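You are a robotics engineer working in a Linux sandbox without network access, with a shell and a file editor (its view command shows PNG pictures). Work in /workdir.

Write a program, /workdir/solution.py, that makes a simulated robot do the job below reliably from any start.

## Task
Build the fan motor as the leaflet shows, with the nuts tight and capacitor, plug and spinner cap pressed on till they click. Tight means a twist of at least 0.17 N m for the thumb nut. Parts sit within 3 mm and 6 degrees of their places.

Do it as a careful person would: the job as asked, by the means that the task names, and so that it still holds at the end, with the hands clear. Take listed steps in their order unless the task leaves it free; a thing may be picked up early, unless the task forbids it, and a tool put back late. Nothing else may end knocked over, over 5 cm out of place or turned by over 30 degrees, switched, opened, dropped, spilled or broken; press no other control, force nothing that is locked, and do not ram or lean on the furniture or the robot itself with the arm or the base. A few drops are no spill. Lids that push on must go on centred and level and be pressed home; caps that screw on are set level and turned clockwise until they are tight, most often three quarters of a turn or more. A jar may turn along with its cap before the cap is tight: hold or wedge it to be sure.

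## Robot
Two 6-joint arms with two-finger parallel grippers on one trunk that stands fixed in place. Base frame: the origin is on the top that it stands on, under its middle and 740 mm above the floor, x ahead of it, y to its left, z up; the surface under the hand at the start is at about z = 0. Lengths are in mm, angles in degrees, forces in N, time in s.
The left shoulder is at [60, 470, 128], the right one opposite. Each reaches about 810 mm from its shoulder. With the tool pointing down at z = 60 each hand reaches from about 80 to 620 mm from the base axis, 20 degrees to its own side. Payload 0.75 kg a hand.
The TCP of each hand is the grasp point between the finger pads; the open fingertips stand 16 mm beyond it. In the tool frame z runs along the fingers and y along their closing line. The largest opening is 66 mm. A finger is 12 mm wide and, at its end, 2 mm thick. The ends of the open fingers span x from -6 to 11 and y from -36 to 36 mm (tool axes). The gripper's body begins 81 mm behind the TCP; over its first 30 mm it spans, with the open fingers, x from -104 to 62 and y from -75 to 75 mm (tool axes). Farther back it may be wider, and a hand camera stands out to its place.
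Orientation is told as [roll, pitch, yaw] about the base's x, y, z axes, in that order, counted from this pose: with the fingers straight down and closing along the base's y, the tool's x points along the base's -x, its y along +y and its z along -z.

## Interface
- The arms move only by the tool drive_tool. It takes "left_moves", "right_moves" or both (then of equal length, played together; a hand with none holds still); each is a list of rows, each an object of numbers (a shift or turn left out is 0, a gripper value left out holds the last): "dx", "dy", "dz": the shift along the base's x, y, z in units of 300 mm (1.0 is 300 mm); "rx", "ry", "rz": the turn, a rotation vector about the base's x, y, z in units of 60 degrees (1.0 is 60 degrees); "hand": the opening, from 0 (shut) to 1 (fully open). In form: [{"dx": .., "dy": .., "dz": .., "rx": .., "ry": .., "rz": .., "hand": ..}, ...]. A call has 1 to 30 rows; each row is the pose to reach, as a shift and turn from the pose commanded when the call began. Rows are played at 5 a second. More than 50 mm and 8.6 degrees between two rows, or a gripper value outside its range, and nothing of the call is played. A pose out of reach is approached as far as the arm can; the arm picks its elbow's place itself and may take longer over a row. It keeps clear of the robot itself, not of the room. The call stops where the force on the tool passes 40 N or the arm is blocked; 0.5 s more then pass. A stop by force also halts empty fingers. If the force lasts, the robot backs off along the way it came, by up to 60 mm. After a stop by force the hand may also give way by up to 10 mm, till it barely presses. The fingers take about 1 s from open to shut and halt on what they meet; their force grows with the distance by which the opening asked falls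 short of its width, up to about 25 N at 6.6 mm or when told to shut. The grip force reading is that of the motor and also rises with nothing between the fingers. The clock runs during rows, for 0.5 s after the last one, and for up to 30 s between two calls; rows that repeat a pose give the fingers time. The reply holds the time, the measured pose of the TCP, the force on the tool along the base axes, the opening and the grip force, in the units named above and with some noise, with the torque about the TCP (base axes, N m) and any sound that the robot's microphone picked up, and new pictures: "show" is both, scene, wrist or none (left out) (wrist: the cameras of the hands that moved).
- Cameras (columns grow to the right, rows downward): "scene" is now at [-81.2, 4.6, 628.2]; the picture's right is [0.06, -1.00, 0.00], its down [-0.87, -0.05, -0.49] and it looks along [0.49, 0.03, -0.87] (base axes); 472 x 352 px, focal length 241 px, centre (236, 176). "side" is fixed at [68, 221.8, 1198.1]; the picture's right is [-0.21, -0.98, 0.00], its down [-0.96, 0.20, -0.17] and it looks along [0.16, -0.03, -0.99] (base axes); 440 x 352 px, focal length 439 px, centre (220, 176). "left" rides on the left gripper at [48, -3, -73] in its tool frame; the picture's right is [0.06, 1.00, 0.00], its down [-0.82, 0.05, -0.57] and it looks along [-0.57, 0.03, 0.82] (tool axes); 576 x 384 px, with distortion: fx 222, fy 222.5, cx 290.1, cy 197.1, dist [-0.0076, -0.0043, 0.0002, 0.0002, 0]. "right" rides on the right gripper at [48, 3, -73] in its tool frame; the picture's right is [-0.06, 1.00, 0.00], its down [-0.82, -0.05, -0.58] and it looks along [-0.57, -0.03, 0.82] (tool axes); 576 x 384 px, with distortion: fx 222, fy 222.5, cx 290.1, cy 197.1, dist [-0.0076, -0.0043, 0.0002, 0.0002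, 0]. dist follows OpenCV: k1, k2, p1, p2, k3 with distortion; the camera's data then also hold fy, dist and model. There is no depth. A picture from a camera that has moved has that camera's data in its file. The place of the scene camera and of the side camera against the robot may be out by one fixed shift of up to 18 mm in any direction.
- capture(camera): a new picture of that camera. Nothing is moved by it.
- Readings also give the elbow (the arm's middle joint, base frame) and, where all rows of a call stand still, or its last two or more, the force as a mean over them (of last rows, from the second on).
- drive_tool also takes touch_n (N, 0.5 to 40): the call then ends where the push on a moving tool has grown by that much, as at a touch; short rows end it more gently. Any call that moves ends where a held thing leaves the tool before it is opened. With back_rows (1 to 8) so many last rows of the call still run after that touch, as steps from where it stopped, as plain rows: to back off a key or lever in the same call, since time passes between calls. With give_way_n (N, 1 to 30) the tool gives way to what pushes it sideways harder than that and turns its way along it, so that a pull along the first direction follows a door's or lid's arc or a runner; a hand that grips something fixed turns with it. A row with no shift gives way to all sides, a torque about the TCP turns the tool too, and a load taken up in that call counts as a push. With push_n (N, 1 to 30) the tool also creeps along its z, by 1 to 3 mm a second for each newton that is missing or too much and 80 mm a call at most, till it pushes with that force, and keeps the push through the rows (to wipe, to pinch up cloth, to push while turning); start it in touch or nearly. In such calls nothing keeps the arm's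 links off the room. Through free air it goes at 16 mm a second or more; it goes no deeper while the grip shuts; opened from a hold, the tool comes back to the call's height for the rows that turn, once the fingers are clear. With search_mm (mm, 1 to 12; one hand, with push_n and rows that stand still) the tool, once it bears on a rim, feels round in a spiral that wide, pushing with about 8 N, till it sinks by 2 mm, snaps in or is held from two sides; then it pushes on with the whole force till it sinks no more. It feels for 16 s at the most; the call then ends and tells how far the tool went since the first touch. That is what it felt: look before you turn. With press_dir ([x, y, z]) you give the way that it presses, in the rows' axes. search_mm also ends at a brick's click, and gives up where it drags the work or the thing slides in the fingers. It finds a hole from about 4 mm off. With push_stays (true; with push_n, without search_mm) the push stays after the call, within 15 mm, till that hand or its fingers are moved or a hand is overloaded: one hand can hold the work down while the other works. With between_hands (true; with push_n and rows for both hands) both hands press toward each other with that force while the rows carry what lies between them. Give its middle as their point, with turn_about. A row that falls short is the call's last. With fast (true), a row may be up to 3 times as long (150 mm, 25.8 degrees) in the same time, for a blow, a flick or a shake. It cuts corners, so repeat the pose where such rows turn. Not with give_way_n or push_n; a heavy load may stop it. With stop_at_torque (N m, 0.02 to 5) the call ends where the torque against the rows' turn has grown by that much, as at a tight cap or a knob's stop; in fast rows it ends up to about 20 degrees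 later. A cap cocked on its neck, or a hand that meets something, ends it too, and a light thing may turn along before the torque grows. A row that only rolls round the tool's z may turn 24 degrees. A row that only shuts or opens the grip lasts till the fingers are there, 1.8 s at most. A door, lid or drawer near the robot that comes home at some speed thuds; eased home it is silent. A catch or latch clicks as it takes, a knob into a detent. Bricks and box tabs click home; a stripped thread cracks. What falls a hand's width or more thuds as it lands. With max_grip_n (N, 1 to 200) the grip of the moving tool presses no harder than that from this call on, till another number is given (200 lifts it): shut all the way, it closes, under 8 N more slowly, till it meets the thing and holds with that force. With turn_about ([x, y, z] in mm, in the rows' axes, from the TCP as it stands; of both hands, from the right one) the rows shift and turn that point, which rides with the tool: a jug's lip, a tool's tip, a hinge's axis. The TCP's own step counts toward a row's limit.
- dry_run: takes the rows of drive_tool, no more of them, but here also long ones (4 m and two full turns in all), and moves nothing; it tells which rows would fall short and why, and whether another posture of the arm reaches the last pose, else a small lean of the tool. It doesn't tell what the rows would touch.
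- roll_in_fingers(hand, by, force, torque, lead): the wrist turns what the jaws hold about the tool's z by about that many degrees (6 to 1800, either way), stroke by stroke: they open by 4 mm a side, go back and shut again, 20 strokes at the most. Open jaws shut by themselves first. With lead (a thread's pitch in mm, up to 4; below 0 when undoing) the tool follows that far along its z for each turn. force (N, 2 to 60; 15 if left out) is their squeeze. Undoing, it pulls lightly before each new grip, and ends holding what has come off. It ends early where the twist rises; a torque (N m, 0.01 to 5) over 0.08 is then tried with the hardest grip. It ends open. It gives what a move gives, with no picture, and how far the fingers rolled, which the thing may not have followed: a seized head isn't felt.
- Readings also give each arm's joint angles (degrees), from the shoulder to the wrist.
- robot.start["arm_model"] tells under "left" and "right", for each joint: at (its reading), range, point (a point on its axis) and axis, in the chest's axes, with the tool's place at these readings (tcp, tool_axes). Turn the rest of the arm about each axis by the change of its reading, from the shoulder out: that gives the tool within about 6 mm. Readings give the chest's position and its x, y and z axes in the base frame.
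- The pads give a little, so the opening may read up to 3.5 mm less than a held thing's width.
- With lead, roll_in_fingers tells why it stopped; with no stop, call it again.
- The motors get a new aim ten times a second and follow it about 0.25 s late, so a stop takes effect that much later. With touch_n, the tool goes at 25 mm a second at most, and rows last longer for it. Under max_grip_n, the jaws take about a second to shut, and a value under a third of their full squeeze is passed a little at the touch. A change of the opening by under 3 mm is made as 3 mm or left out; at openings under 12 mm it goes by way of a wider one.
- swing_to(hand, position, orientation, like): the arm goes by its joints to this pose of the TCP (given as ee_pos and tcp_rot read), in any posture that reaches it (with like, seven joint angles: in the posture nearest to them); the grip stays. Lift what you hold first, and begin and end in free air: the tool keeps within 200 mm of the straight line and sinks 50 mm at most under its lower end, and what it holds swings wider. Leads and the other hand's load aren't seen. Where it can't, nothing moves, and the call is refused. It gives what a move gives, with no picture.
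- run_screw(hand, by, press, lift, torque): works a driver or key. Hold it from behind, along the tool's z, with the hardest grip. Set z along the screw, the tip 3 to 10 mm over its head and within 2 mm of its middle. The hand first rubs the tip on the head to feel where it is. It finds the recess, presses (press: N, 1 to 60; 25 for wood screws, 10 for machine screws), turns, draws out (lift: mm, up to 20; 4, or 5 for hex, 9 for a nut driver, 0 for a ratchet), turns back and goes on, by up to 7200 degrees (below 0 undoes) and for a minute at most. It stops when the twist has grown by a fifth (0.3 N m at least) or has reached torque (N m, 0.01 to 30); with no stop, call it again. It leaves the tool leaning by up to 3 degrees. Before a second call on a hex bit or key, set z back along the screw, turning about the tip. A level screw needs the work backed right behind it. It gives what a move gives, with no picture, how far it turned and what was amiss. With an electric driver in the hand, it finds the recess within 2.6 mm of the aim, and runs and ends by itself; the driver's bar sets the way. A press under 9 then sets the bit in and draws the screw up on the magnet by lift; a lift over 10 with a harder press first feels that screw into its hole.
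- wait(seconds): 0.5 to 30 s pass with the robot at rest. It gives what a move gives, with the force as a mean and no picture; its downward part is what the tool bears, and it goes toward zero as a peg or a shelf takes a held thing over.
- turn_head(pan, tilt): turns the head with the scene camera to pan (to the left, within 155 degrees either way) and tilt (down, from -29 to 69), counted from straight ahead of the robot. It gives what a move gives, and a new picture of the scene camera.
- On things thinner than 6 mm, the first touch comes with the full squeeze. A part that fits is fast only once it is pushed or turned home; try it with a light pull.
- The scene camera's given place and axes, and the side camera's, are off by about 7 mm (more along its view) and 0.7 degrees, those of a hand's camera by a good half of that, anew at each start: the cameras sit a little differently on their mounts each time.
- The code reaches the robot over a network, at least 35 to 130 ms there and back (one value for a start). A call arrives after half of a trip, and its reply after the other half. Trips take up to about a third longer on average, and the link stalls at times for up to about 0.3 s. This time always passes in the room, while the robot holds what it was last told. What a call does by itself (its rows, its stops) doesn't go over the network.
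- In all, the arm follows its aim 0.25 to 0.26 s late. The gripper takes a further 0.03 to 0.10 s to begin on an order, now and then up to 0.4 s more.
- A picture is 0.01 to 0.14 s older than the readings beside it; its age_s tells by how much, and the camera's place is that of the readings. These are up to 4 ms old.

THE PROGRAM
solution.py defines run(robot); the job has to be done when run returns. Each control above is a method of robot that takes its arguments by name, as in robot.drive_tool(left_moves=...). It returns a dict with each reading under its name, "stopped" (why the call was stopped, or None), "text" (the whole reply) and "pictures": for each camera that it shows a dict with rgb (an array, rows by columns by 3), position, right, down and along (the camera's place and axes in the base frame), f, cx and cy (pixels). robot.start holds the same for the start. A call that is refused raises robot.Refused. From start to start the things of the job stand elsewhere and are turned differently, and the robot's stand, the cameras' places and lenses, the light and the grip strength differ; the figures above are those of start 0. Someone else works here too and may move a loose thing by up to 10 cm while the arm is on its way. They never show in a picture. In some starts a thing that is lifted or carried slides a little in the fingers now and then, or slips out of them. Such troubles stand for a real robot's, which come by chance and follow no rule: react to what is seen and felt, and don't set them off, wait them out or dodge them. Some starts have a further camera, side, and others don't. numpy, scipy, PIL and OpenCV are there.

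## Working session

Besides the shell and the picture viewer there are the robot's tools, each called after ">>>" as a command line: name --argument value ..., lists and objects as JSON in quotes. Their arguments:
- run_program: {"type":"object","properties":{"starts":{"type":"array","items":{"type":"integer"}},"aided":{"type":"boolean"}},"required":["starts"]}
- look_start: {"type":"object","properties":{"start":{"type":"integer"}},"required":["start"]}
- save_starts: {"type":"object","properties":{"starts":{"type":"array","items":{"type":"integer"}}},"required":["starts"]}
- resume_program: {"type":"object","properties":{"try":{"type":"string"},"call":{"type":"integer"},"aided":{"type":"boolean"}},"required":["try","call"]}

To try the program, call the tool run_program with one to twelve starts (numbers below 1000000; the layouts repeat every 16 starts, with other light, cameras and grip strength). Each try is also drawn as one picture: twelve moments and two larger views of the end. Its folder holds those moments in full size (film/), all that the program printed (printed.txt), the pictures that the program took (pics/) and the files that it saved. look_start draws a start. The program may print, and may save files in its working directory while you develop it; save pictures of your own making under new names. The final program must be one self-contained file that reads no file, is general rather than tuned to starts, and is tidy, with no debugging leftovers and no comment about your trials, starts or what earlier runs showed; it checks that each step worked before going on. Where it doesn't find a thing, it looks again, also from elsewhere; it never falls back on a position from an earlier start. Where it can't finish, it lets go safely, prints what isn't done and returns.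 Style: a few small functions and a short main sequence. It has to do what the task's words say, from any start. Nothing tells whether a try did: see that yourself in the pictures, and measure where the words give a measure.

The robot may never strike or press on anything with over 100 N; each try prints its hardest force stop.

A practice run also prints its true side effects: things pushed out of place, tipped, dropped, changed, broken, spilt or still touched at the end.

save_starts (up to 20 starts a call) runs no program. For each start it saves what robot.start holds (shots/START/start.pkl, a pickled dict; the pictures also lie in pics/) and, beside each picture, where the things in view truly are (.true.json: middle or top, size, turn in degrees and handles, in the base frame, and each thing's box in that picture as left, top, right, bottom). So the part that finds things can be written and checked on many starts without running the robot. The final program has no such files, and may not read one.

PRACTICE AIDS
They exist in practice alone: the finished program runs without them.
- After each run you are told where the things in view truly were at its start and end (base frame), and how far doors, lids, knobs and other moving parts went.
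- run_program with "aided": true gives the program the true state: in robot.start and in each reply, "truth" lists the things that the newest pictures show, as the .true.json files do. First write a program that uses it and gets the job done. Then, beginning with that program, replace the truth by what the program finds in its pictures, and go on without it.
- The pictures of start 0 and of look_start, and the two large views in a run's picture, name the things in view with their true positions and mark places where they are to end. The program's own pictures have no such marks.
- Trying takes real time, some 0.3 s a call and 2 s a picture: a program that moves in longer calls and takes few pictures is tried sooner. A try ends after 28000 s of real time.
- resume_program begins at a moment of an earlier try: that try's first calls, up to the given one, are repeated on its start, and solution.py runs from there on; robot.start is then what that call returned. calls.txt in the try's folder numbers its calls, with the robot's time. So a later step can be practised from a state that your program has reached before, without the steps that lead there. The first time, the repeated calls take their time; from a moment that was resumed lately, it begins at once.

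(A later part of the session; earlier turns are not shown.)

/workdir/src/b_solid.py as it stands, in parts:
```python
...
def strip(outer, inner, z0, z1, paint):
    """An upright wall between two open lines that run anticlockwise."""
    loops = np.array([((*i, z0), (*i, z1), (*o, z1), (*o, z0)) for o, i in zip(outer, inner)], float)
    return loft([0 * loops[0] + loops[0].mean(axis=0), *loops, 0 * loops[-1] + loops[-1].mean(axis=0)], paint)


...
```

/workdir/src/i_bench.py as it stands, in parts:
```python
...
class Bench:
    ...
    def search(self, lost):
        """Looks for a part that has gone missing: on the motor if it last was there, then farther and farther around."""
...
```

```bash
cd /workdir && for d in runs/020_start*; do echo "== $d"; awk '/STEP 15/,/STEP 16/' $d/dev.txt | grep -E "hold cap|PECK|MISHAP|wedged|SEEN|gripped|mishap" | cut -c1-170; done
```

```text
== runs/020_start75
[772 1899s]    gripped gap 36.7 (width 38.0) force 32.5
[773 1901s]    hold capacitor gap 36.7 len 689 [0.37] [-0.16 -0.08 -0.13  0.48  0.33 -1.14] TRUE [-5.  99.2  1.6] tilt 2
[775 1912s]    hold capacitor gap 36.7 len 683 [0.36] [-0.33 -0.15 -0.44  2.35  2.96  0.84] TRUE [-20.5 111.3 -22.2] tilt 0
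[784 1931s]    gripped gap 36.7 (width 38.0) force 32.6
[785 1933s]    hold capacitor gap 36.7 len 659 [0.49] [ 1.21  0.03 -0.02  0.07  3.41 -0.3 ] TRUE [-22.6 107.9 -35.4] tilt 0
[787 1944s]    hold capacitor gap 36.7 len 569 [0.32] [-0.42 -0.06  0.45 -0.24 -2.32 -0.15] TRUE [ 55.1  52.2 -28.4] tilt 0
[799 1965s]    gripped gap 36.7 (width 38.0) force 32.8
[800 1967s]    hold capacitor gap 36.7 len 583 [0.43] [-0.55 -0.06  1.08  1.26  0.68  0.42] TRUE [ 59.3  50.1 -43.4] tilt 0
[802 1975s]    hold capacitor gap 36.7 len 580 [0.36] [-0.13 -0.    0.61 -1.49  0.49 -0.79] TRUE [-4.6 49.9 -5. ] tilt 2
[806 1983s]   wedged 8.5 [ 0.05 -0.71  6.81  0.52  0.37 -0.07] push 5.5
[810 1989s]  PECK capacitor (0, 0) height -1.7 IN
[812 1992s]  SEEN capacitor released at -1.9 [0.94 0.94 0.7 ] [-0.43  1.7   0.12  4.47  0.96  0.17] OFF TRUE [-4.  48.4 15.1] tilt 2
== runs/020_start76
[1082 2402s]    gripped gap 36.8 (width 38.0) force 32.5
[1083 2403s]    hold capacitor gap 36.8 len 701 [0.44] [-0.38  0.66  0.5   0.49 -1.47  0.47] TRUE [ -53.2 -119.5  -22.6] tilt 0
[1085 2415s]    hold capacitor gap 36.8 len 699 [0.45] [-0.14  0.   -0.19 -0.42  1.3  -0.1 ] TRUE [114.   58.8  76.2] tilt 0
[1097 2438s]    gripped gap 36.8 (width 38.0) force 33.3
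[1098 2439s]    hold capacitor gap 36.8 len 701 [0.44] [-1.16 -0.33  1.35  2.31 -2.13  0.49] TRUE [110.   57.9  64.8] tilt 0
[1100 2450s]    hold capacitor gap 36.8 len 708 [0.34] [ 2.43  0.8  -0.09 -2.07  1.79  0.09] TRUE [136.4  33.2  21.6] tilt 1
[1111 2469s]    gripped gap 36.8 (width 38.0) force 33.0
[1112 2471s]    hold capacitor gap 36.8 len 634 [0.35] [-0.17  0.71 -0.32 -2.12 -0.97  0.25] TRUE [122.   -7.7  55.2] tilt 0
[1114 2481s]    hold capacitor gap 36.8 len 627 [0.35] [-0.3   0.08  1.49  0.54  2.48 -0.31] TRUE [-0.2 57.3 -7.3] tilt 178
[1115 2483s]    hold capacitor gap 36.8 len 626 [0.34] [-0.06 -0.12  0.04  0.3   0.1   0.21] TRUE [-1.3 57.1 -7.1] tilt 178
[1121 2493s]   wedged 8.5 [-3.03 -3.49  7.54 -0.38 -0.12  0.14] push 2.1
[1121 2493s]  PECK capacitor (0, 0) height 7.5 blocked -1.0
[1122 2494s]    hold capacitor gap 36.8 len 621 [0.31] [-0.14 -0.16  0.45  0.41  0.16  0.03] TRUE [ 1.6 59.3 -2.3] tilt 178
[1126 2502s]   wedged 8.5 [-3.73 -3.8   7.29 -0.37 -0.11  0.23] push 2.6
[1126 2502s]  PECK capacitor (-1.1, 0) height 7.3 blocked -1.2
[1127 2503s]    hold capacitor gap 36.8 len 621 [0.32] [-0.02 -0.03 -0.05  0.18 -0.17  0.11] TRUE [ 2.1 61.  -2.5] tilt 178
[1132 2512s]   wedged 8.5 [-0.09 -2.13  5.56  0.05 -0.36  0.33] push 1.9
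[1136 2518s]  PECK capacitor (1.1, 0) height -2.0 IN
[1138 2521s]  SEEN capacitor released at -1.5 [0.74] [ 0.22  1.46  0.04  3.37 -0.03 -0.06] sits TRUE [-1.8 55.7 11.6] tilt 178
== runs/020_start77
[838 2086s]    gripped gap 29.1 (width 30.0) force 26.1
[839 2088s]    hold capacitor gap 29.1 len 655 [0.4] [-0.4   0.43  0.56  0.69 -0.04  0.98] TRUE [-2.1  2.1  0.7] tilt 90
[841 2097s]    hold capacitor gap 29.1 len 647 [0.4] [-0.05  0.21  0.02 -0.1   2.57 -0.46] TRUE [-1.7  1.9  0.2] tilt 92
[852 2119s]    gripped gap 36.9 (width 38.0) force 26.2
[853 2121s]    hold capacitor gap 36.9 len 673 [0.42] [ 0.53  0.35 -0.81 -1.79  0.93 -0.71] TRUE [-1.9  1.4 -0.3] tilt 90
[855 2133s]    hold capacitor gap 36.9 len 676 [0.39] [-0.04  0.51  0.15  1.07 -1.06  0.96] TRUE [-1.3  2.2 -0.3] tilt 1
[867 2163s]    gripped gap 36.9 (width 38.0) force 26.2
[868 2165s]    hold capacitor gap 36.9 len 611 [0.46] [ 0.52 -0.19 -0.06 -0.67  0.53 -0.31] TRUE [-0.1  1.1 -0.6] tilt 0
[870 2174s]    hold capacitor gap 36.9 len 567 [0.34] [-0.88 -0.48  1.39 -0.52  0.65 -0.19] TRUE [-0.8  1.7  0.3] tilt 1
[871 2177s]    hold capacitor gap 36.9 len 565 [0.36] [-0.15 -0.21  0.47  0.66  0.17  0.31] TRUE [-0.3  1.1  1.3] tilt 2
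[874 2183s]   wedged 8.5 [-1.4  -3.62  8.04 -0.28 -0.27 -0.11] push 2.9
[874 2183s]  PECK capacitor (0, 0) height 8.0 blocked -0.5
[875 2185s]    hold capacitor gap 36.9 len 563 [0.29] [-0.21  0.01  0.3   0.11 -0.12 -0.04] TRUE [-0.9  1.6  1.4] tilt 2
[879 2193s]   wedged 8.5 [-0.72  0.17  5.81  0.4  -0.46  0.56] push 3.7
[883 2199s]  PECK capacitor (-1.1, 0) height -1.7 IN
[885 2202s]  SEEN capacitor released at -1.2 [0.78] [-0.74  1.75  0.03  3.63  0.85 -0.35] sits TRUE [-0.8 -0.2 -0.7] tilt 1
== runs/020_start78
[1163 2497s]    gripped gap 37.1 (width 38.0) force 30.2
[1164 2498s]    hold capacitor gap 37.1 len 645 [0.39] [ 0.25  0.61 -0.93  0.08  0.16 -0.09] TRUE [ 84.8  11.1 -37.6] tilt 0
[1166 2508s]    hold capacitor gap 37.1 len 641 [0.46] [-0.14  0.06  0.21  0.29 -0.28 -0.05] TRUE [119.6  38.   71.6] tilt 0
[1181 2542s]    gripped gap 36.9 (width 38.0) force 29.9
[1182 2543s]    hold capacitor gap 36.9 len 599 [0.31] [ 0.04  0.39 -0.61 -0.7  -0.81 -0.63] TRUE [117.5  36.5  55.7] tilt 0
[1184 2553s]    hold capacitor gap 36.9 len 598 [0.49] [-0.04  0.17  0.1   1.05  0.54  0.13] TRUE [-7.2 55.1 -6.3] tilt 2
[1190 2563s]   wedged 8.5 [-2.89 -4.57  8.89 -0.38 -0.4  -0.24] push 4.3
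[1190 2563s]  PECK capacitor (0, 0) height 8.9 blocked 0.4
[1191 2565s]    hold capacitor gap 36.9 len 597 [0.43] [-0.17 -0.67  0.19  1.43 -0.19  0.73] TRUE [ 0.5 59.  -1.3] tilt 2
[1197 2574s]   wedged 8.5 [ 0.14 -0.45  6.13 -0.02 -0.5   0.22] push 2.2
[1205 2586s]  PECK capacitor (-1.1, 0) height 4.8 blocked -3.7
[1206 2587s]    hold capacitor gap 36.9 len 596 [0.48] [ 0.49 -0.27 -0.04  0.68  0.92  0.33] TRUE [-3.8 53.6  2. ] tilt 2
[1212 2597s]   wedged 8.5 [-4.52  0.27  9.67  5.54  2.41 -0.42] push 11.6
[1212 2597s]  PECK capacitor (1.1, 0) height 9.7 blocked 1.2
[1213 2599s]    hold capacitor gap 36.9 len 597 [0.42] [-0.05  1.38  0.97 -2.98  1.38 -1.42] TRUE [ 3.5 51.8  5.5] tilt 2
[1219 2611s]   wedged 8.5 [ 1.3  -0.81  7.39  0.62 -0.4   0.13] push 2.2
[1225 2619s]  PECK capacitor (-0.5, 0.8) height 7.2 blocked -1.3
[1226 2621s]    hold capacitor gap 37.1 len 603 [0.43] [ 0.26 -0.11 -1.4   0.05 -0.67  0.75] TRUE [-5.2 56.7  1.9] tilt 2
[1232 2631s]   wedged 8.5 [-1.82 -4.13  8.06 -0.42 -0.4   0.11] push 8.1
[1232 2631s]  PECK capacitor (-0.5, -0.8) height 8.1 blocked -0.4
[1233 2632s]    hold capacitor gap 37.1 len 603 [0.45] [-0.27 -0.66 -0.22  1.5  -0.59  0.43] TRUE [-3.  58.8 -3.9] tilt 2
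[1239 2642s]   wedged 8.5 [ 0.16 -1.12  5.59  0.26 -0.41  0.4 ] push 4.2
[1245 2650s]  PECK capacitor (-2, 0) height 5.2 blocked -3.3
[1246 2652s]    hold capacitor gap 36.9 len 606 [0.49] [ 0.06 -0.93 -0.5   1.97  0.14  0.18] TRUE [-3.  53.5  3.8] tilt 2
[1252 2662s]   wedged 8.5 [-2.05 -3.13  8.74 -0.62 -0.2   0.37] push -0.5
[1252 2662s]  PECK capacitor (0, 0) height 8.7 blocked 0.2
[1253 2664s]    hold capacitor gap 36.9 len 609 [0.45] [ 0.47  0.1  -0.46 -0.03  0.37  0.08] TRUE [-1.7 59.2 -7.9] tilt 2
[1260 2676s]   wedged 8.5 [-2.41 -3.11  8.93 -0.24 -0.64  0.24] push 6.5
[1260 2676s]  PECK capacitor (2, 0) height 8.9 blocked 0.4
[1261 2677s]    hold capacitor gap 37.1 len 611 [0.43] [-0.25  0.53 -0.29 -1.33 -0.3   0.07] TRUE [-0.7 58.5  0.9] tilt 2
[1267 2687s]   wedged 8.5 [-1.58 -5.41  9.18 -0.18 -0.23  0.52] push 2.2
[1267 2687s]  PECK capacitor (0.5, 1.2) height 9.2 blocked 0.7
[1268 2689s]    hold capacitor gap 37.1 len 608 [0.46] [-0.43  0.15  0.38 -0.36 -0.42 -0.21] TRUE [ -2.6  63.4 -14.6] tilt 2
[1274 2699s]   wedged 8.5 [-2.36 -3.82  8.43 -0.37 -0.33  0.58] push 3.0
[1274 2699s]  PECK capacitor (0.5, -1.2) height 8.4 blocked -0.1
[1275 2700s]    hold capacitor gap 37.1 len 613 [0.43] [ 0.71  0.15 -0.38 -0.32  1.09 -0.21] TRUE [-3.1 60.4 -5.2] tilt 2
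[1276 2702s]   mishap the capacitor would not go in
[1276 2702s] MISHAP the capacitor would not go in None
[1277 2708s]    hold capacitor gap 37.1 len 613 [0.52] [-0.14  0.28 -0.12 -1.11 -0.41 -0.26] TRUE [121.5  35.6  71.3] tilt 0
[1289 2726s]    gripped gap 36.9 (width 38.0) force 30.0
[1290 2727s]    hold capacitor gap 36.9 len 602 [0.54] [-0.81  0.29  0.37  0.13 -0.18  0.41] TRUE [122.7  34.6  54.3] tilt 0
[1292 2738s]    hold capacitor gap 36.9 len 600 [0.37] [-0.05  0.09  0.63 -1.09  1.28 -0.23] TRUE [-3.1 55.6 -1. ] tilt 2
[1298 2748s]   wedged 8.5 [-1.44 -5.68  7.83 -0.54 -0.41 -0.37] push 8.1
[1298 2748s]  PECK capacitor (0, 0) height 7.8 blocked -0.7
[1299 2750s]    hold capacitor gap 37.1 len 599 [0.34] [-0.43 -0.87 -0.08  2.   -0.06 -0.09] TRUE [-1.7 60.1  1.3] tilt 2
[1305 2760s]   wedged 8.5 [-0.4  -1.27  2.89  0.61 -0.08  0.12] push 7.7
[1309 2767s]  PECK capacitor (-1.1, 0) height -2.1 IN
[1311 2770s]  SEEN capacitor released at -1.8 [0.72 0.73 0.5 ] [ 0.36  1.99  0.15  5.83 -1.1   0.27] OFF TRUE [-3.6 53.9 14.5] tilt 2
== runs/020_start79
[877 2179s]    gripped gap 36.9 (width 38.0) force 32.6
[878 2181s]    hold capacitor gap 36.9 len 640 [0.35] [-0.3   0.21 -2.28 -1.12  1.1   0.43] TRUE [ 4.4 -4.6 -0.7] tilt 90
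[880 2193s]    hold capacitor gap 36.9 len 631 [0.46] [-1.    0.24  1.06  1.54 -0.96  0.32] TRUE [ 4.4 -1.7  0.7] tilt 2
[889 2209s]    gripped gap 36.9 (width 38.0) force 32.9
[890 2211s]    hold capacitor gap 36.9 len 636 [0.34] [-0.06  0.7   0.79 -0.82  0.36 -0.29] TRUE [ 5.  -1.9  0.8] tilt 0
[892 2219s]    hold capacitor gap 36.9 len 634 [0.3] [-0.13  0.07  0.26 -0.13  0.54 -0.31] TRUE [ 5.1 -2.4  0.5] tilt 1
[897 2228s]   wedged 8.5 [ 0.09 -0.6   8.25  0.02 -0.76 -0.29] push 5.3
[901 2232s]  PECK capacitor (0, 0) height -0.4 IN
[903 2235s]  SEEN capacitor released at -0.2 [0.85 0.85 0.59] [-0.42  2.19  0.19  4.58  2.18 -0.39] OFF TRUE [ 4.3 -3.8 -0.6] tilt 2
== runs/020_start80
[714 1726s]    gripped gap 36.9 (width 38.0) force 33.3
[715 1728s]    hold capacitor gap 36.9 len 668 [0.54] [-0.16 -0.36  0.57  1.2  -0.65  0.45] TRUE [139.6 246.8  62.4] tilt 0
[718 1741s]    hold capacitor gap 36.9 len 670 [0.41] [ 1.06  0.63 -1.87 -0.34  5.81 -0.03] TRUE [139.  148.4  69.8] tilt 0
[730 1771s]    gripped gap 36.9 (width 38.0) force 33.0
[731 1773s]    hold capacitor gap 36.9 len 612 [0.38] [0.27 0.53 6.69 0.15 2.99 0.59] TRUE [141.9 145.8  63.4] tilt 0
[733 1782s]    hold capacitor gap 36.9 len 602 [0.35] [-0.41  0.09  1.37 -1.12  1.44 -0.43] TRUE [-2.3 54.2 -5.3] tilt 2
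[734 1786s]    hold capacitor gap 36.9 len 600 [0.37] [-0.1  -0.09  0.34  0.1   0.2  -0.05] TRUE [-3.6 54.5 -4.7] tilt 2
[738 1793s]   wedged 8.5 [ 0.22 -0.96  5.22  0.15 -0.54  0.07] push 0.9
[742 1799s]  PECK capacitor (0, 0) height -1.6 IN
[744 1802s]  SEEN capacitor released at -1.5 [0.66] [-0.14  0.76  0.25  2.63  0.82 -0.3 ] sits TRUE [-2.6 53.5 14.5] tilt 2
== runs/020_start81
[838 2034s]    gripped gap 36.9 (width 38.0) force 25.6
[839 2036s]    hold capacitor gap 36.9 len 655 [0.47] [-0.29  0.42 -0.27  1.88  0.25  1.14] TRUE [-61.1 317.3 -35.3] tilt 0
[841 2049s]    hold capacitor gap 36.9 len 651 [0.4] [-0.05  0.13  0.19 -1.27  1.   -0.5 ] TRUE [193.5  62.9 -21. ] tilt 0
[853 2082s]    gripped gap 36.9 (width 38.0) force 25.5
[854 2084s]    hold capacitor gap 36.9 len 603 [0.4] [-1.02  0.15  0.89 -0.2  -0.25 -0.03] TRUE [135.2 139.1  63.8] tilt 0
[856 2093s]    hold capacitor gap 36.9 len 603 [0.38] [ 0.05 -0.08 -0.03  0.39  0.01  0.25] TRUE [158.2 -31.8  20.1] tilt 2
[865 2109s]    gripped gap 36.9 (width 38.0) force 25.5
[866 2111s]    hold capacitor gap 36.9 len 617 [0.32] [-0.03  0.26  1.12 -0.88  0.92 -0.12] TRUE [149.3   8.8  56.8] tilt 0
[868 2119s]    hold capacitor gap 36.9 len 614 [0.33] [-0.11 -0.17  0.46  0.35  0.29  0.15] TRUE [-8.1 47.2 -6.2] tilt 1
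[874 2128s]   wedged 8.5 [-0.25 -0.41  6.21  0.44 -0.41  0.29] push 3.1
[878 2134s]  PECK capacitor (0, 0) height -1.5 IN
[880 2137s]  SEEN capacitor released at -1.6 [0.73] [-0.01  1.62  0.07  4.14 -0.14 -0.13] sits TRUE [  7.  -31.9 -34.2] tilt 0
== runs/020_start82
[968 2300s]    gripped gap 37.2 (width 38.0) force 32.9
[969 2302s]    hold capacitor gap 37.2 len 645 [0.35] [-0.93  0.51  0.04 -0.75 -0.66  0.07] TRUE [ 82.4 238.   56. ] tilt 0
[971 2315s]    hold capacitor gap 37.2 len 646 [0.35] [-0.01 -0.   -0.31  1.19  0.7   0.02] TRUE [-66.3  26.7 -23.8] tilt 0
[987 2355s]    gripped gap 36.8 (width 38.0) force 32.9
[988 2357s]    hold capacitor gap 36.8 len 597 [0.38] [ 0.5   0.25 -0.53 -0.65 -0.09 -0.17] TRUE [-69.9  24.8 -30.7] tilt 0
[990 2368s]    hold capacitor gap 36.8 len 597 [0.44] [-0.09 -0.03  0.01 -0.03 -0.16  0.18] TRUE [-50.3 -76.  -27.6] tilt 0
[1001 2388s]    gripped gap 36.8 (width 38.0) force 33.0
[1002 2390s]    hold capacitor gap 36.8 len 607 [0.38] [-0.5   0.01  1.08 -0.58  0.63 -0.34] TRUE [-52.8 -74.7 -44.2] tilt 0
[1004 2398s]    hold capacitor gap 36.8 len 603 [0.39] [-0.05  0.    0.12 -0.15  0.15 -0.02] TRUE [-1.1 52.  -5.8] tilt 2
[1010 2408s]   wedged 8.5 [-5.31  1.07  8.88 -0.73  0.03 -0.38] push 1.9
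[1010 2408s]  PECK capacitor (0, 0) height 8.9 blocked 0.4
[1011 2410s]    hold capacitor gap 36.8 len 604 [0.36] [ 0.08  0.29 -0.2  -0.77 -0.02 -0.16] TRUE [ 5.4 53.9 -2.3] tilt 2
[1017 2420s]   wedged 8.5 [-5.73  3.39  9.2  -0.93 -0.07 -0.22] push 3.9
[1017 2420s]  PECK capacitor (-1.1, 0) height 9.2 blocked 0.7
[1018 2421s]    hold capacitor gap 36.8 len 601 [0.42] [-0.43 -0.16  0.22  0.52 -0.99 -0.07] TRUE [ 7.  51.2 -1.5] tilt 2
[1023 2430s]   wedged 8.5 [-4.2   2.48  8.72 -0.97 -0.2  -0.22] push 3.5
[1023 2430s]  PECK capacitor (1.1, 0) height 8.7 blocked 0.2
[1024 2431s]    hold capacitor gap 36.8 len 601 [0.4] [ 0.06  0.04 -0.03 -0.07  0.07 -0.11] TRUE [ 6.4 47.1  0.7] tilt 2
[1029 2439s]   wedged 8.5 [-1.02  0.78  8.18 -1.19 -0.77  0.01] push 0.1
[1033 2446s]  PECK capacitor (-0.5, 0.8) height -0.7 IN
[1035 2449s]  SEEN capacitor released at -0.5 [0.83] [-0.04  1.98  0.25  4.27  0.84 -0.24] sits TRUE [-0.2 52.1 14.4] tilt 2
== runs/020_start84
[798 1962s]    gripped gap 36.7 (width 38.0) force 33.0
[799 1964s]    hold capacitor gap 36.7 len 733 [0.53] [ 0.07 -0.41 -0.17  0.94 -2.72 -0.26] TRUE [ 1.5 -1.   0.2] tilt 91
[802 1976s]    hold capacitor gap 36.7 len 735 [0.33] [ 1.29  0.61 -1.6  -0.06  6.48  0.54] TRUE [2.2 1.7 0.7] tilt 3
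[814 2006s]    gripped gap 36.7 (width 38.0) force 33.1
[815 2008s]    hold capacitor gap 36.7 len 634 [0.44] [ 0.09  0.11  0.68 -0.09  0.26  0.18] TRUE [ 1.5  0.8 -0.2] tilt 0
[817 2016s]    hold capacitor gap 36.7 len 631 [0.3] [-0.18  0.25  0.55 -0.86  0.81 -0.45] TRUE [ 3.8 -0.9  1.4] tilt 1
[822 2025s]   wedged 8.5 [-1.35 -6.67  7.96 -0.49 -0.51 -0.06] push 1.4
[822 2025s]  PECK capacitor (0, 0) height 8.0 blocked -0.5
[823 2026s]    hold capacitor gap 36.7 len 634 [0.4] [ -9.22   0.25  -9.29  -1.51 -27.48  -0.37] TRUE [ 3.8  2.4 -5.5] tilt 2
[829 2036s]   wedged 8.5 [-0.5  -0.83 11.67 -1.2  -1.41 -0.07] push 6.2
[835 2046s]  PECK capacitor (-1.1, 0) height 11.6 blocked 3.1
[836 2047s]    hold capacitor gap 37.1 len 364 [0.35] [-1.08 -0.26  1.85  1.75  1.37  0.59] TRUE [ 3.6  4.5 -0.9] tilt 26
[845 2059s]   wedged 8.5 [-0.28 -1.37  8.45 -0.75 -1.15 -0.27] push 11.9
[851 2069s]  PECK capacitor (1.1, 0) height 6.0 blocked -2.5
[852 2070s]    hold capacitor gap 36.7 len 644 [0.33] [ 0.92  0.09 -3.04  0.45 -1.82  0.28] TRUE [ 3.6  5.2 -2.8] tilt 27
[857 2079s]   wedged 8.5 [-1.89 -0.7  12.12 -0.84 -0.05 -0.55] push 16.0
[863 2088s]  PECK capacitor (-0.5, 0.8) height 10.9 blocked 2.4
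[864 2089s]    hold capacitor gap 37.1 len 719 [0.23] [ -0.96  -0.26 -10.19   0.65 -10.18  -0.08] TRUE [ 4.2  9.4 -9.1] tilt 30
[870 2097s]  PECK capacitor (-0.5, -0.8) height 21.1 blocked 12.6
[871 2098s]    hold capacitor gap 37.1 len 726 [0.18] [ 1.47 -0.06 -0.65  0.    4.18  0.47] TRUE [  4.5   9.6 -10.1] tilt 31
[875 2104s]  PECK capacitor (-2, 0) height 19.5 blocked 11.0
[876 2105s]    hold capacitor gap 37.1 len 776 [0.26] [ 1.59  0.02 -5.99  0.07  3.08  0.51] TRUE [  5.   12.7 -14.4] tilt 32
[882 2115s]   wedged 8.5 [ 1.69 -0.95 14.07 -1.83 -2.02  0.33] push 22.9
[888 2125s]  PECK capacitor (0, 0) height 13.9 blocked 5.4
[889 2126s]    hold capacitor gap 37.1 len 597 [0.24] [-1.14  0.02 -3.44  0.74  0.34  0.84] TRUE [  4.4  17.2 -14.1] tilt 40
[891 2129s]  PECK capacitor (2, 0) height 19.4 blocked 10.9
[892 2130s]    hold capacitor gap 37.1 len 793 [0.29] [ 0.07 -0.04  0.63  0.12  0.01  0.22] TRUE [  3.4  16.9 -13.1] tilt 39
[896 2136s]  PECK capacitor (0.5, 1.2) height 19.4 blocked 10.9
[897 2137s]    hold capacitor gap 36.7 len 463 [0.21] [ 0.39 -0.01  0.24 -0.01  1.02  0.01] TRUE [  3.9  15.5 -14. ] tilt 37
[901 2143s]  PECK capacitor (0.5, -1.2) height 22.0 blocked 13.5
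[902 2144s]    hold capacitor gap 36.7 len 466 [0.27] [ 0.66 -0.1   0.11 -0.67  0.2  -0.42] TRUE [  3.   13.9 -15.2] tilt 30
[903 2146s]   mishap the capacitor would not go in
[903 2146s] MISHAP the capacitor would not go in None
[905 2159s]    hold capacitor gap 36.7 len 735 [0.24] [-2.98 -0.13 -6.44 -0.17  4.88  0.86] TRUE [ 27.8   3.3 -16.7] tilt 52
[912 2168s] MISHAP the capacitor lies the other way round None
[915 2192s] MISHAP the capacitor lies the other way round None
[921 2203s]    gripped gap 36.7 (width 38.0) force 33.3
[922 2205s]    hold capacitor gap 36.7 len 634 [0.22] [-0.07 -0.29 -0.69  1.24 -0.27  0.41] TRUE [-0.9  0.3 -8. ] tilt 90
[923 2210s]   mishap the capacitor slipped out of the fingers
[923 2210s] MISHAP the capacitor slipped out of the fingers [211.97 -22.5  103.2 ]
[933 2242s]    gripped gap 36.7 (width 38.0) force 33.2
[934 2244s]    hold capacitor gap 36.7 len 712 [0.45] [-0.14 -0.37  0.62  2.64  0.55  0.44] TRUE [1.5 1.4 0.3] tilt 92
[936 2254s]    hold capacitor gap 36.7 len 678 [0.36] [ 0.18  0.21  0.37 -0.08  5.37 -0.02] TRUE [3.1 1.4 0.9] tilt 1
[950 2286s]    gripped gap 36.7 (width 38.0) force 33.1
[951 2288s]    hold capacitor gap 36.7 len 632 [0.45] [-0.33  0.24  1.27 -0.34 -0.08  0.11] TRUE [ 2.1  0.2 -0.1] tilt 0
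[953 2296s]    hold capacitor gap 36.7 len 631 [0.31] [-0.12  0.11  0.32 -0.61  0.59 -0.39] TRUE [ 3.6 -0.9  0.9] tilt 1
[958 2305s]   wedged 8.5 [ 0.08 -0.21  5.43  0.17 -0.4  -0.03] push 1.6
[962 2311s]  PECK capacitor (0, 0) height -1.4 IN
[964 2314s]  SEEN capacitor released at -1.1 [0.58] [-0.15  1.29 -0.04  3.29  0.5   0.17] sits TRUE [ 3.5 -1.8 -0.7] tilt 0
== runs/020_start86
[1064 2479s]    gripped gap 37.0 (width 38.0) force 26.0
[1065 2480s]    hold capacitor gap 37.0 len 693 [0.48] [ 0.92  0.42 -0.18 -0.74  1.84 -0.28] TRUE [-0.5 -1.2 -0.9] tilt 91
[1068 2493s]    hold capacitor gap 37.0 len 692 [0.39] [-0.39  0.13  0.61  0.19 -1.66  0.21] TRUE [-0.6 -0.1 -1.2] tilt 1
[1083 2526s]    gripped gap 37.0 (width 38.0) force 26.5
[1084 2527s]    hold capacitor gap 37.0 len 597 [0.54] [-0.29  0.04 -0.59  0.35  0.12  0.38] TRUE [-1.   0.9 -0.4] tilt 0
[1086 2535s]    hold capacitor gap 37.0 len 597 [0.4] [-0.02  0.04  0.27 -0.6   0.93 -0.27] TRUE [-0.3  0.3 -0.1] tilt 1
[1092 2545s]   wedged 8.5 [-0.11 -1.51  4.16  0.16 -0.06  0.19] push 1.2
[1096 2550s]  PECK capacitor (0, 0) height -2.5 IN
[1098 2553s]  SEEN capacitor released at -1.5 [0.77] [-0.25  1.57  0.24  3.56 -0.67 -0.02] sits TRUE [-0.1 -0.6 -0.4] tilt 2
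== runs/020_start87
[909 2222s]    gripped gap 36.8 (width 38.0) force 33.3
[910 2224s]    hold capacitor gap 36.8 len 704 [0.33] [ 0.04  0.43 -1.9  -1.23 -2.14 -0.45] TRUE [  5.3 111.6   0.7] tilt 2
[912 2234s]    hold capacitor gap 36.8 len 706 [0.37] [ 0.1   0.01 -0.23 -0.38 -0.04 -0.1 ] TRUE [143.6 146.9  76.7] tilt 0
[924 2256s]    gripped gap 37.0 (width 38.0) force 32.3
[925 2258s]    hold capacitor gap 37.0 len 641 [0.43] [-0.12  0.46 -1.28 -0.66 -0.6   0.03] TRUE [142.9 144.3  64.4] tilt 0
[927 2269s]    hold capacitor gap 37.0 len 644 [0.41] [ 0.16 -0.04 -0.28  0.73 -0.1   0.14] TRUE [ 77.5  28.1 -19.8] tilt 90
[937 2286s]    gripped gap 36.8 (width 38.0) force 33.2
[938 2288s]    hold capacitor gap 36.8 len 638 [0.36] [ 0.03  0.41  0.65 -0.58  1.   -0.08] TRUE [ 75.   26.1 -36.4] tilt 90
[940 2295s]    hold capacitor gap 36.8 len 636 [0.36] [-0.07  0.18  0.25 -0.42  0.17  0.18] TRUE [-0.3 52.  -5.4] tilt 2
[946 2305s]   wedged 8.5 [-4.36 -4.46  7.51 -0.1  -0.14 -0.14] push 2.4
[946 2305s]  PECK capacitor (0, 0) height 7.5 blocked -1.0
[947 2307s]    hold capacitor gap 36.8 len 634 [0.3] [-0.25 -0.07 -0.06  0.21 -0.66  0.61] TRUE [ 5.2 57.6 -3.3] tilt 2
[951 2315s]   wedged 8.5 [ 0.25  0.39  4.96  0.5  -0.22  0.17] push 2.4
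[955 2320s]  PECK capacitor (-1.1, 0) height -1.6 IN
[957 2323s]  SEEN capacitor released at -0.7 [0.69] [ 0.27  1.74  0.12  4.47 -0.02  0.76] sits TRUE [ 0.8 51.9 14. ] tilt 2
== runs/020_start88
[871 2028s]    gripped gap 37.1 (width 38.0) force 24.7
[872 2029s]    hold capacitor gap 37.1 len 641 [0.43] [ 0.68 -0.06 -2.09 -0.69 -0.82  1.08] TRUE [ 51.8 114.6 -29.2] tilt 90
[875 2044s]    hold capacitor gap 37.1 len 642 [0.4] [ 0.07 -0.14 -0.18  0.45 -0.    0.26] TRUE [  6.9 155.6  56.5] tilt 0
[889 2076s]    gripped gap 37.1 (width 38.0) force 24.3
[890 2078s]    hold capacitor gap 37.1 len 605 [0.39] [-0.35  0.23 -0.12  0.09  0.56 -0.51] TRUE [  6.4 156.5  44.6] tilt 0
[892 2086s]    hold capacitor gap 37.1 len 599 [0.33] [-0.24  0.    1.07 -0.26  0.82 -0.49] TRUE [-0.9 52.6 -5.5] tilt 2
[893 2089s]    hold capacitor gap 37.1 len 601 [0.35] [ 0.02 -0.04 -0.24 -0.03  0.01 -0.04] TRUE [-2.  51.  -4.9] tilt 2
[897 2097s]   wedged 8.5 [-0.14  0.11  6.23  0.81 -0.56  0.17] push 2.4
[901 2102s]  PECK capacitor (0, 0) height -0.6 IN
[903 2105s]  SEEN capacitor released at -0.4 [0.77 0.71 0.75] [-0.8  -3.5  -0.01 -7.05  2.98 -0.81] OFF TRUE [-2.  53.2 14.5] tilt 2
```

```bash
cd /workdir && cat > /tmp/hs.py <<'E'
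import re,glob,collections,numpy as np
S=collections.defaultdict(list); big=[]
for f in sorted(glob.glob('runs/019_*/dev.txt')+glob.glob('runs/020_*/dev.txt')+glob.glob('runs/018_*/dev.txt')):
    for l in open(f):
        m=re.search(r'hold (.*?) gap .*? len (\d+) \[(.*?)\] \[(.*?)\]',l)
        if m:
            d=np.array(m[4].split(),float); S[m[1]].append(float(m[3]))
            if abs(d[4])>12 or abs(d[2])>6: big.append((f[5:17],l.strip()[:170]))
for k,v in S.items(): print(k,len(v),np.percentile(v,[0,3,10,50]).round(2))
for b in big: print(*b)
E
python3 /tmp/hs.py
```

```text
spinner cap 69 [0.23 0.32 0.35 0.46]
bearing 138 [0.35 0.39 0.45 0.52]
stator yoke 55 [0.34 0.36 0.39 0.48]
red pole 202 [0.25 0.29 0.31 0.41]
yellow pole 203 [0.18 0.27 0.31 0.43]
rotor 98 [0.22 0.27 0.36 0.43]
spacer 62 [0.37 0.4  0.42 0.49]
end shield 53 [0.34 0.35 0.37 0.44]
thumb nut 684 [0.34 0.42 0.46 0.55]
plug 352 [0.28 0.34 0.38 0.5 ]
capacitor 406 [0.18 0.27 0.32 0.38]
drive collar 72 [0.29 0.33 0.38 0.46]
impeller 145 [0.13 0.16 0.17 0.37]
018_start45/ [1279 2896s]    hold plug gap 22.9 len 320 [0.45] [ 0.26  0.47  6.7  -1.08 -0.6  -0.72] TRUE [ -1.  -52.8  -1.2] tilt 1
018_start45/ [1422 3216s]    hold impeller gap 39.7 len 1298 [0.4] [ 0.17 -0.14  6.21  0.38  1.04  0.23] TRUE [ 0.1 -1.3 -2.2] tilt 1
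018_start47/ [198 631s]    hold red pole gap 12.7 len 1236 [0.26] [-1.05 -0.1   9.23  3.25 -2.21  0.93] TRUE [ 7.4 -4.7  7.4] tilt 91
018_start47/ [350 1024s]    hold rotor gap 7.5 len 898 [0.27] [-21.55   0.64   9.85  -0.21 -10.09   0.13] TRUE [ 1.1 -0.9  7.4] tilt 11
018_start48/ [867 2042s]    hold impeller gap 40.8 len 1595 [0.16] [-12.31   0.53  -4.25   0.22 -35.73   0.95] TRUE [-1.   7.   1.6] tilt 9
018_start48/ [870 2055s]    hold impeller gap 40.8 len 1603 [0.16] [-12.2    0.18  -4.49  -0.04 -35.54   1.12] TRUE [0.9 6.5 2. ] tilt 9
018_start48/ [876 2063s]    hold impeller gap 40.8 len 1592 [0.16] [-12.16   0.25  -4.78  -0.   -35.76   1.15] TRUE [1.5 6.7 1.5] tilt 10
018_start48/ [881 2070s]    hold impeller gap 40.8 len 1606 [0.16] [-12.14   0.1   -4.51   0.22 -35.43   1.15] TRUE [1.3 6.9 2. ] tilt 9
018_start48/ [888 2078s]    hold impeller gap 40.8 len 1603 [0.17] [-12.32   0.18  -4.47   0.2  -35.75   1.16] TRUE [1.  7.2 1.9] tilt 9
018_start48/ [893 2086s]    hold impeller gap 40.8 len 1601 [0.16] [-12.23   0.09  -4.65   0.31 -36.02   1.08] TRUE [1.4 6.5 2.1] tilt 9
018_start48/ [900 2094s]    hold impeller gap 40.8 len 1597 [0.16] [-12.18   0.27  -4.79   0.06 -35.84   1.1 ] TRUE [1.5 6.2 1.4] tilt 9
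018_start48/ [904 2100s]    hold impeller gap 40.8 len 1599 [0.16] [-12.1    0.17  -4.55   0.33 -35.65   0.97] TRUE [0.6 6.8 1.9] tilt 9
018_start48/ [911 2109s]    hold impeller gap 40.8 len 1611 [0.17] [-12.21   0.18  -4.4    0.06 -35.39   1.1 ] TRUE [0.9 7.1 1.3] tilt 10
018_start48/ [917 2117s]    hold impeller gap 40.8 len 1602 [0.17] [-12.14   0.17  -4.75   0.07 -35.51   1.19] TRUE [1.2 6.7 2. ] tilt 9
018_start48/ [923 2125s]    hold impeller gap 40.8 len 1595 [0.17] [-12.31   0.26  -4.64   0.15 -35.79   1.17] TRUE [0.8 7.  1.9] tilt 10
018_start48/ [930 2134s]    hold impeller gap 40.8 len 1597 [0.17] [-12.3    0.17  -4.68   0.   -35.79   1.22] TRUE [0.6 6.8 1.6] tilt 10
018_start50/ [1219 2397s]    hold thumb nut gap 20.6 len 215 [0.43] [ -3.09   0.81   3.89  -0.02 -16.34   0.68] TRUE [0.4 2.1 7.3] tilt 54
018_start50/ [1553 3092s]    hold capacitor gap 36.9 len 362 [0.46] [ -8.14   0.09  -1.99  -0.33 -16.83  -0.73] TRUE [-55.5  93.  -40.5] tilt 0
018_start55/ [1071 2532s]    hold impeller gap 40.7 len 1516 [0.14] [-12.     0.49  -2.74   0.93 -35.15   1.4 ] TRUE [-13.6  11.2   0.5] tilt 9
018_start57/ [1200 2555s]    hold capacitor gap 36.7 len 347 [0.47] [ -7.36   0.18  -2.17  -0.69 -15.69  -0.2 ] TRUE [-3.6 56.1 -8.8] tilt 2
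018_start57/ [1352 2913s]    hold capacitor gap 36.7 len 344 [0.49] [ -6.81   0.14  -2.48  -0.6  -15.42   0.21] TRUE [-4.  59.1  0.5] tilt 2
018_start57/ [1366 2931s]    hold capacitor gap 36.7 len 361 [0.4] [-2.51 -0.09 -8.23 -0.41 -8.32 -0.08] TRUE [-1.6 53.  -7.2] tilt 2
018_start57/ [1378 2947s]    hold capacitor gap 36.7 len 270 [0.37] [ 2.48 -0.08  9.3   1.69  8.56 -0.5 ] TRUE [ 0.9 50.3  5.2] tilt 2
018_start57/ [1428 3018s]    hold capacitor gap 36.7 len 352 [0.4] [ -6.55  -0.01  -2.05   0.57 -15.51   0.48] TRUE [123.   -7.1  56.1] tilt 0
018_start57/ [1510 3138s]    hold capacitor gap 36.7 len 317 [0.26] [-0.96 -0.46  7.22  2.28 -0.51  0.34] TRUE [-2.4 53.   7.2] tilt 2
018_start58/ [1679 3406s]    hold capacitor gap 36.9 len 630 [0.44] [-11.64   0.23 -11.12  -0.96 -35.77   0.16] TRUE [-1.3 57.2 -7.4] tilt 2
018_start58/ [1696 3435s]    hold capacitor gap 36.9 len 347 [0.49] [ 0.81 -0.06  7.92 -0.45 10.35  1.13] TRUE [-39.3 -67.7 -27. ] tilt 0
018_start59/ [877 2131s]    hold plug gap 22.8 len 259 [0.7] [ 6.02 -0.07  3.31  0.54 14.25  0.1 ] TRUE [128.9 156.8  70.3] tilt 0
019_start64/ [291 780s]    hold capacitor gap 36.7 len 479 [0.36] [-12.39   0.41 -10.81  -0.94 -34.45  -0.02] TRUE [-68.2  32.1 -42.8] tilt 0
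020_start75/ [844 2063s]    hold impeller gap 41.1 len 1695 [0.2] [-1.16  1.5   6.23 -1.9  -3.17  0.32] TRUE [-2.   0.6 10.5] tilt 9
020_start75/ [871 2097s]    hold impeller gap 40.8 len 1690 [0.19] [-1.33  1.42  6.28 -1.71 -3.66  0.3 ] TRUE [-2.   0.3 10.9] tilt 8
020_start75/ [889 2120s]    hold impeller gap 40.8 len 1699 [0.19] [-1.36  1.29  6.09 -1.87 -3.76  0.43] TRUE [-1.9  1.2 10.5] tilt 9
020_start75/ [918 2156s]    hold impeller gap 40.8 len 1692 [0.19] [-1.42  1.32  6.12 -1.69 -4.02  0.36] TRUE [-2.4  1.1 11.1] tilt 8
020_start75/ [927 2168s]    hold impeller gap 40.8 len 1695 [0.19] [-1.06  1.61  6.37 -1.92 -3.27 -0.  ] TRUE [-2.7  0.3 10.3] tilt 9
020_start80/ [731 1773s]    hold capacitor gap 36.9 len 612 [0.38] [0.27 0.53 6.69 0.15 2.99 0.59] TRUE [141.9 145.8  63.4] tilt 0
020_start84/ [823 2026s]    hold capacitor gap 36.7 len 634 [0.4] [ -9.22   0.25  -9.29  -1.51 -27.48  -0.37] TRUE [ 3.8  2.4 -5.5] tilt 2
020_start84/ [864 2089s]    hold capacitor gap 37.1 len 719 [0.23] [ -0.96  -0.26 -10.19   0.65 -10.18  -0.08] TRUE [ 4.2  9.4 -9.1] tilt 30
020_start84/ [905 2159s]    hold capacitor gap 36.7 len 735 [0.24] [-2.98 -0.13 -6.44 -0.17  4.88  0.86] TRUE [ 27.8   3.3 -16.7] tilt 52
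020_start86/ [298 944s]    hold yellow pole gap 12.6 len 809 [0.23] [10.46  0.82 -2.52 -0.83 12.46 -1.38] TRUE [-1.1  5.2 -0.9] tilt 0
```

```bash
cd /workdir && cat > /tmp/hs.py <<'E'
import re,glob,collections,numpy as np
S=collections.defaultdict(list); big=[]
for f in sorted(glob.glob('runs/019_*/dev.txt')+glob.glob('runs/020_*/dev.txt')):
    L=open(f).readlines()
    for i,l in enumerate(L):
        m=re.search(r'refit (.*?) q (\S+) \[(.*?)\] \[(.*?)\]',l)
        if m:
            S[m[1]].append(float(m[2])); tw=np.array(m[3].split(),float)
            if float(m[2])<0.5 or (len(tw) and tw.max()>float(m[2])+0.12): big.append((f[5:17],l.strip()[:130], '|', next((x.strip()[:70] for x in L[i+1:i+9] if 'MISHAP' in x or 'gripped' in x),'')))
for k,v in S.items(): print(k,len(v),np.percentile(v,[0,3,10,50]).round(2))
for b in big: print(*b)
E
python3 /tmp/hs.py
```

```text
plug 108 [-0.42  0.42  0.8   1.1 ]
capacitor 107 [0.01 0.52 0.65 0.88]
bearing 49 [0.68 0.73 0.83 0.96]
stator yoke 14 [-0.02  0.2   0.55  0.67]
red pole 74 [-0.41  0.52  0.6   0.72]
yellow pole 58 [-0.36  0.6   0.66  0.75]
rotor 41 [0.52 0.63 0.65 0.73]
spacer 18 [0.61 0.63 0.68 0.78]
end shield 13 [0.81 0.81 0.81 0.89]
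thumb nut 106 [0.76 0.79 0.84 0.94]
drive collar 20 [0.64 0.65 0.67 0.82]
impeller 16 [0.9  0.91 0.92 1.  ]
spinner cap 35 [0.46 0.54 0.71 0.92]
019_start66/ [196 584s]    refit plug q 0.59 [0.84 0.85] [5.98 1.65 2.18 1.56 6.42 3.2 ] | [196 584s] MISHAP the plug lies the other way round None
019_start72/ [168 523s]    refit plug q 0.39 [0.47 0.48] [-1.2  -4.89 -0.59  2.5  -0.89  1.03] | [168 523s] MISHAP the plug is no longer where it was [371.36 266.86  4
020_start75/ [225 659s]    refit yellow pole q -0.36 [-0.35 -0.22 -0.28] [-0.83 -2.75  0.56  0.06  0.03  2.05] | [225 659s] MISHAP the yellow pole is no longer where it was [214.91 -7
020_start76/ [202 709s]    refit red pole q 0.48 [0.28 0.55 0.36] [-1.05  0.53 -0.39  0.12 -0.02 -0.53] | [207 716s]    gripped gap 26.0 (width 27.6) force 32.4
020_start78/ [121 454s]    refit red pole q -0.41 [-0.39 -0.4  -0.42] [ 0.52 -0.08  0.27 -0.   -0.01  0.91] | [121 454s] MISHAP the red pole is no longer where it was [121.92 -83.1
020_start82/ [94 410s]    refit stator yoke q -0.02 [] [-26.13  -1.41   0.04   0.07  -0.39 -14.63] | [94 410s] MISHAP the stator yoke is no longer where it was [ 76.69 273
020_start82/ [168 599s]    refit red pole q 0.53 [0.61 0.58 0.74] [-0.16  2.98  0.84  0.34 -0.04  0.16] | [168 599s] MISHAP the red pole lies the other way round None
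020_start82/ [938 2229s]    refit plug q 0.40 [0.27 0.23] [-0.96 -1.71  1.61  0.03 -0.07 -0.88] | [944 2241s]    gripped gap 22.8 (width 24.0) force 33.2
020_start84/ [756 1848s]    refit plug q -0.42 [-0.42 -0.43] [ 5.79 20.5   0.41  0.01 -0.    2.95] | [756 1848s] MISHAP the plug is no longer where it was [ 107.86 -117.79
020_start84/ [912 2168s]    refit capacitor q 0.01 [0.1  0.52] [12.3   3.36 -0.91 -0.05 -0.02  5.  ] | [912 2168s] MISHAP the capacitor lies the other way round None
020_start84/ [915 2192s]    refit capacitor q 0.34 [0.54 0.57] [ 8.66  1.13 -0.4  -0.04 -0.17 -5.63] | [915 2192s] MISHAP the capacitor lies the other way round None
020_start84/ [1002 2400s]    refit spinner cap q 0.46 [0.19 0.12] [-16.78   0.19   0.54   0.18  -0.04  -0.42] | [1008 2409s]    gripped gap 24.5 (width 26.0) force 32.6
020_start86/ [1002 2328s]    refit plug q -0.14 [-0.23 -0.09] [ -7.06 -19.13   0.09   0.04  -0.     3.64] | [1002 2328s] MISHAP the plug is no longer where it was [219.85  21.7  
```

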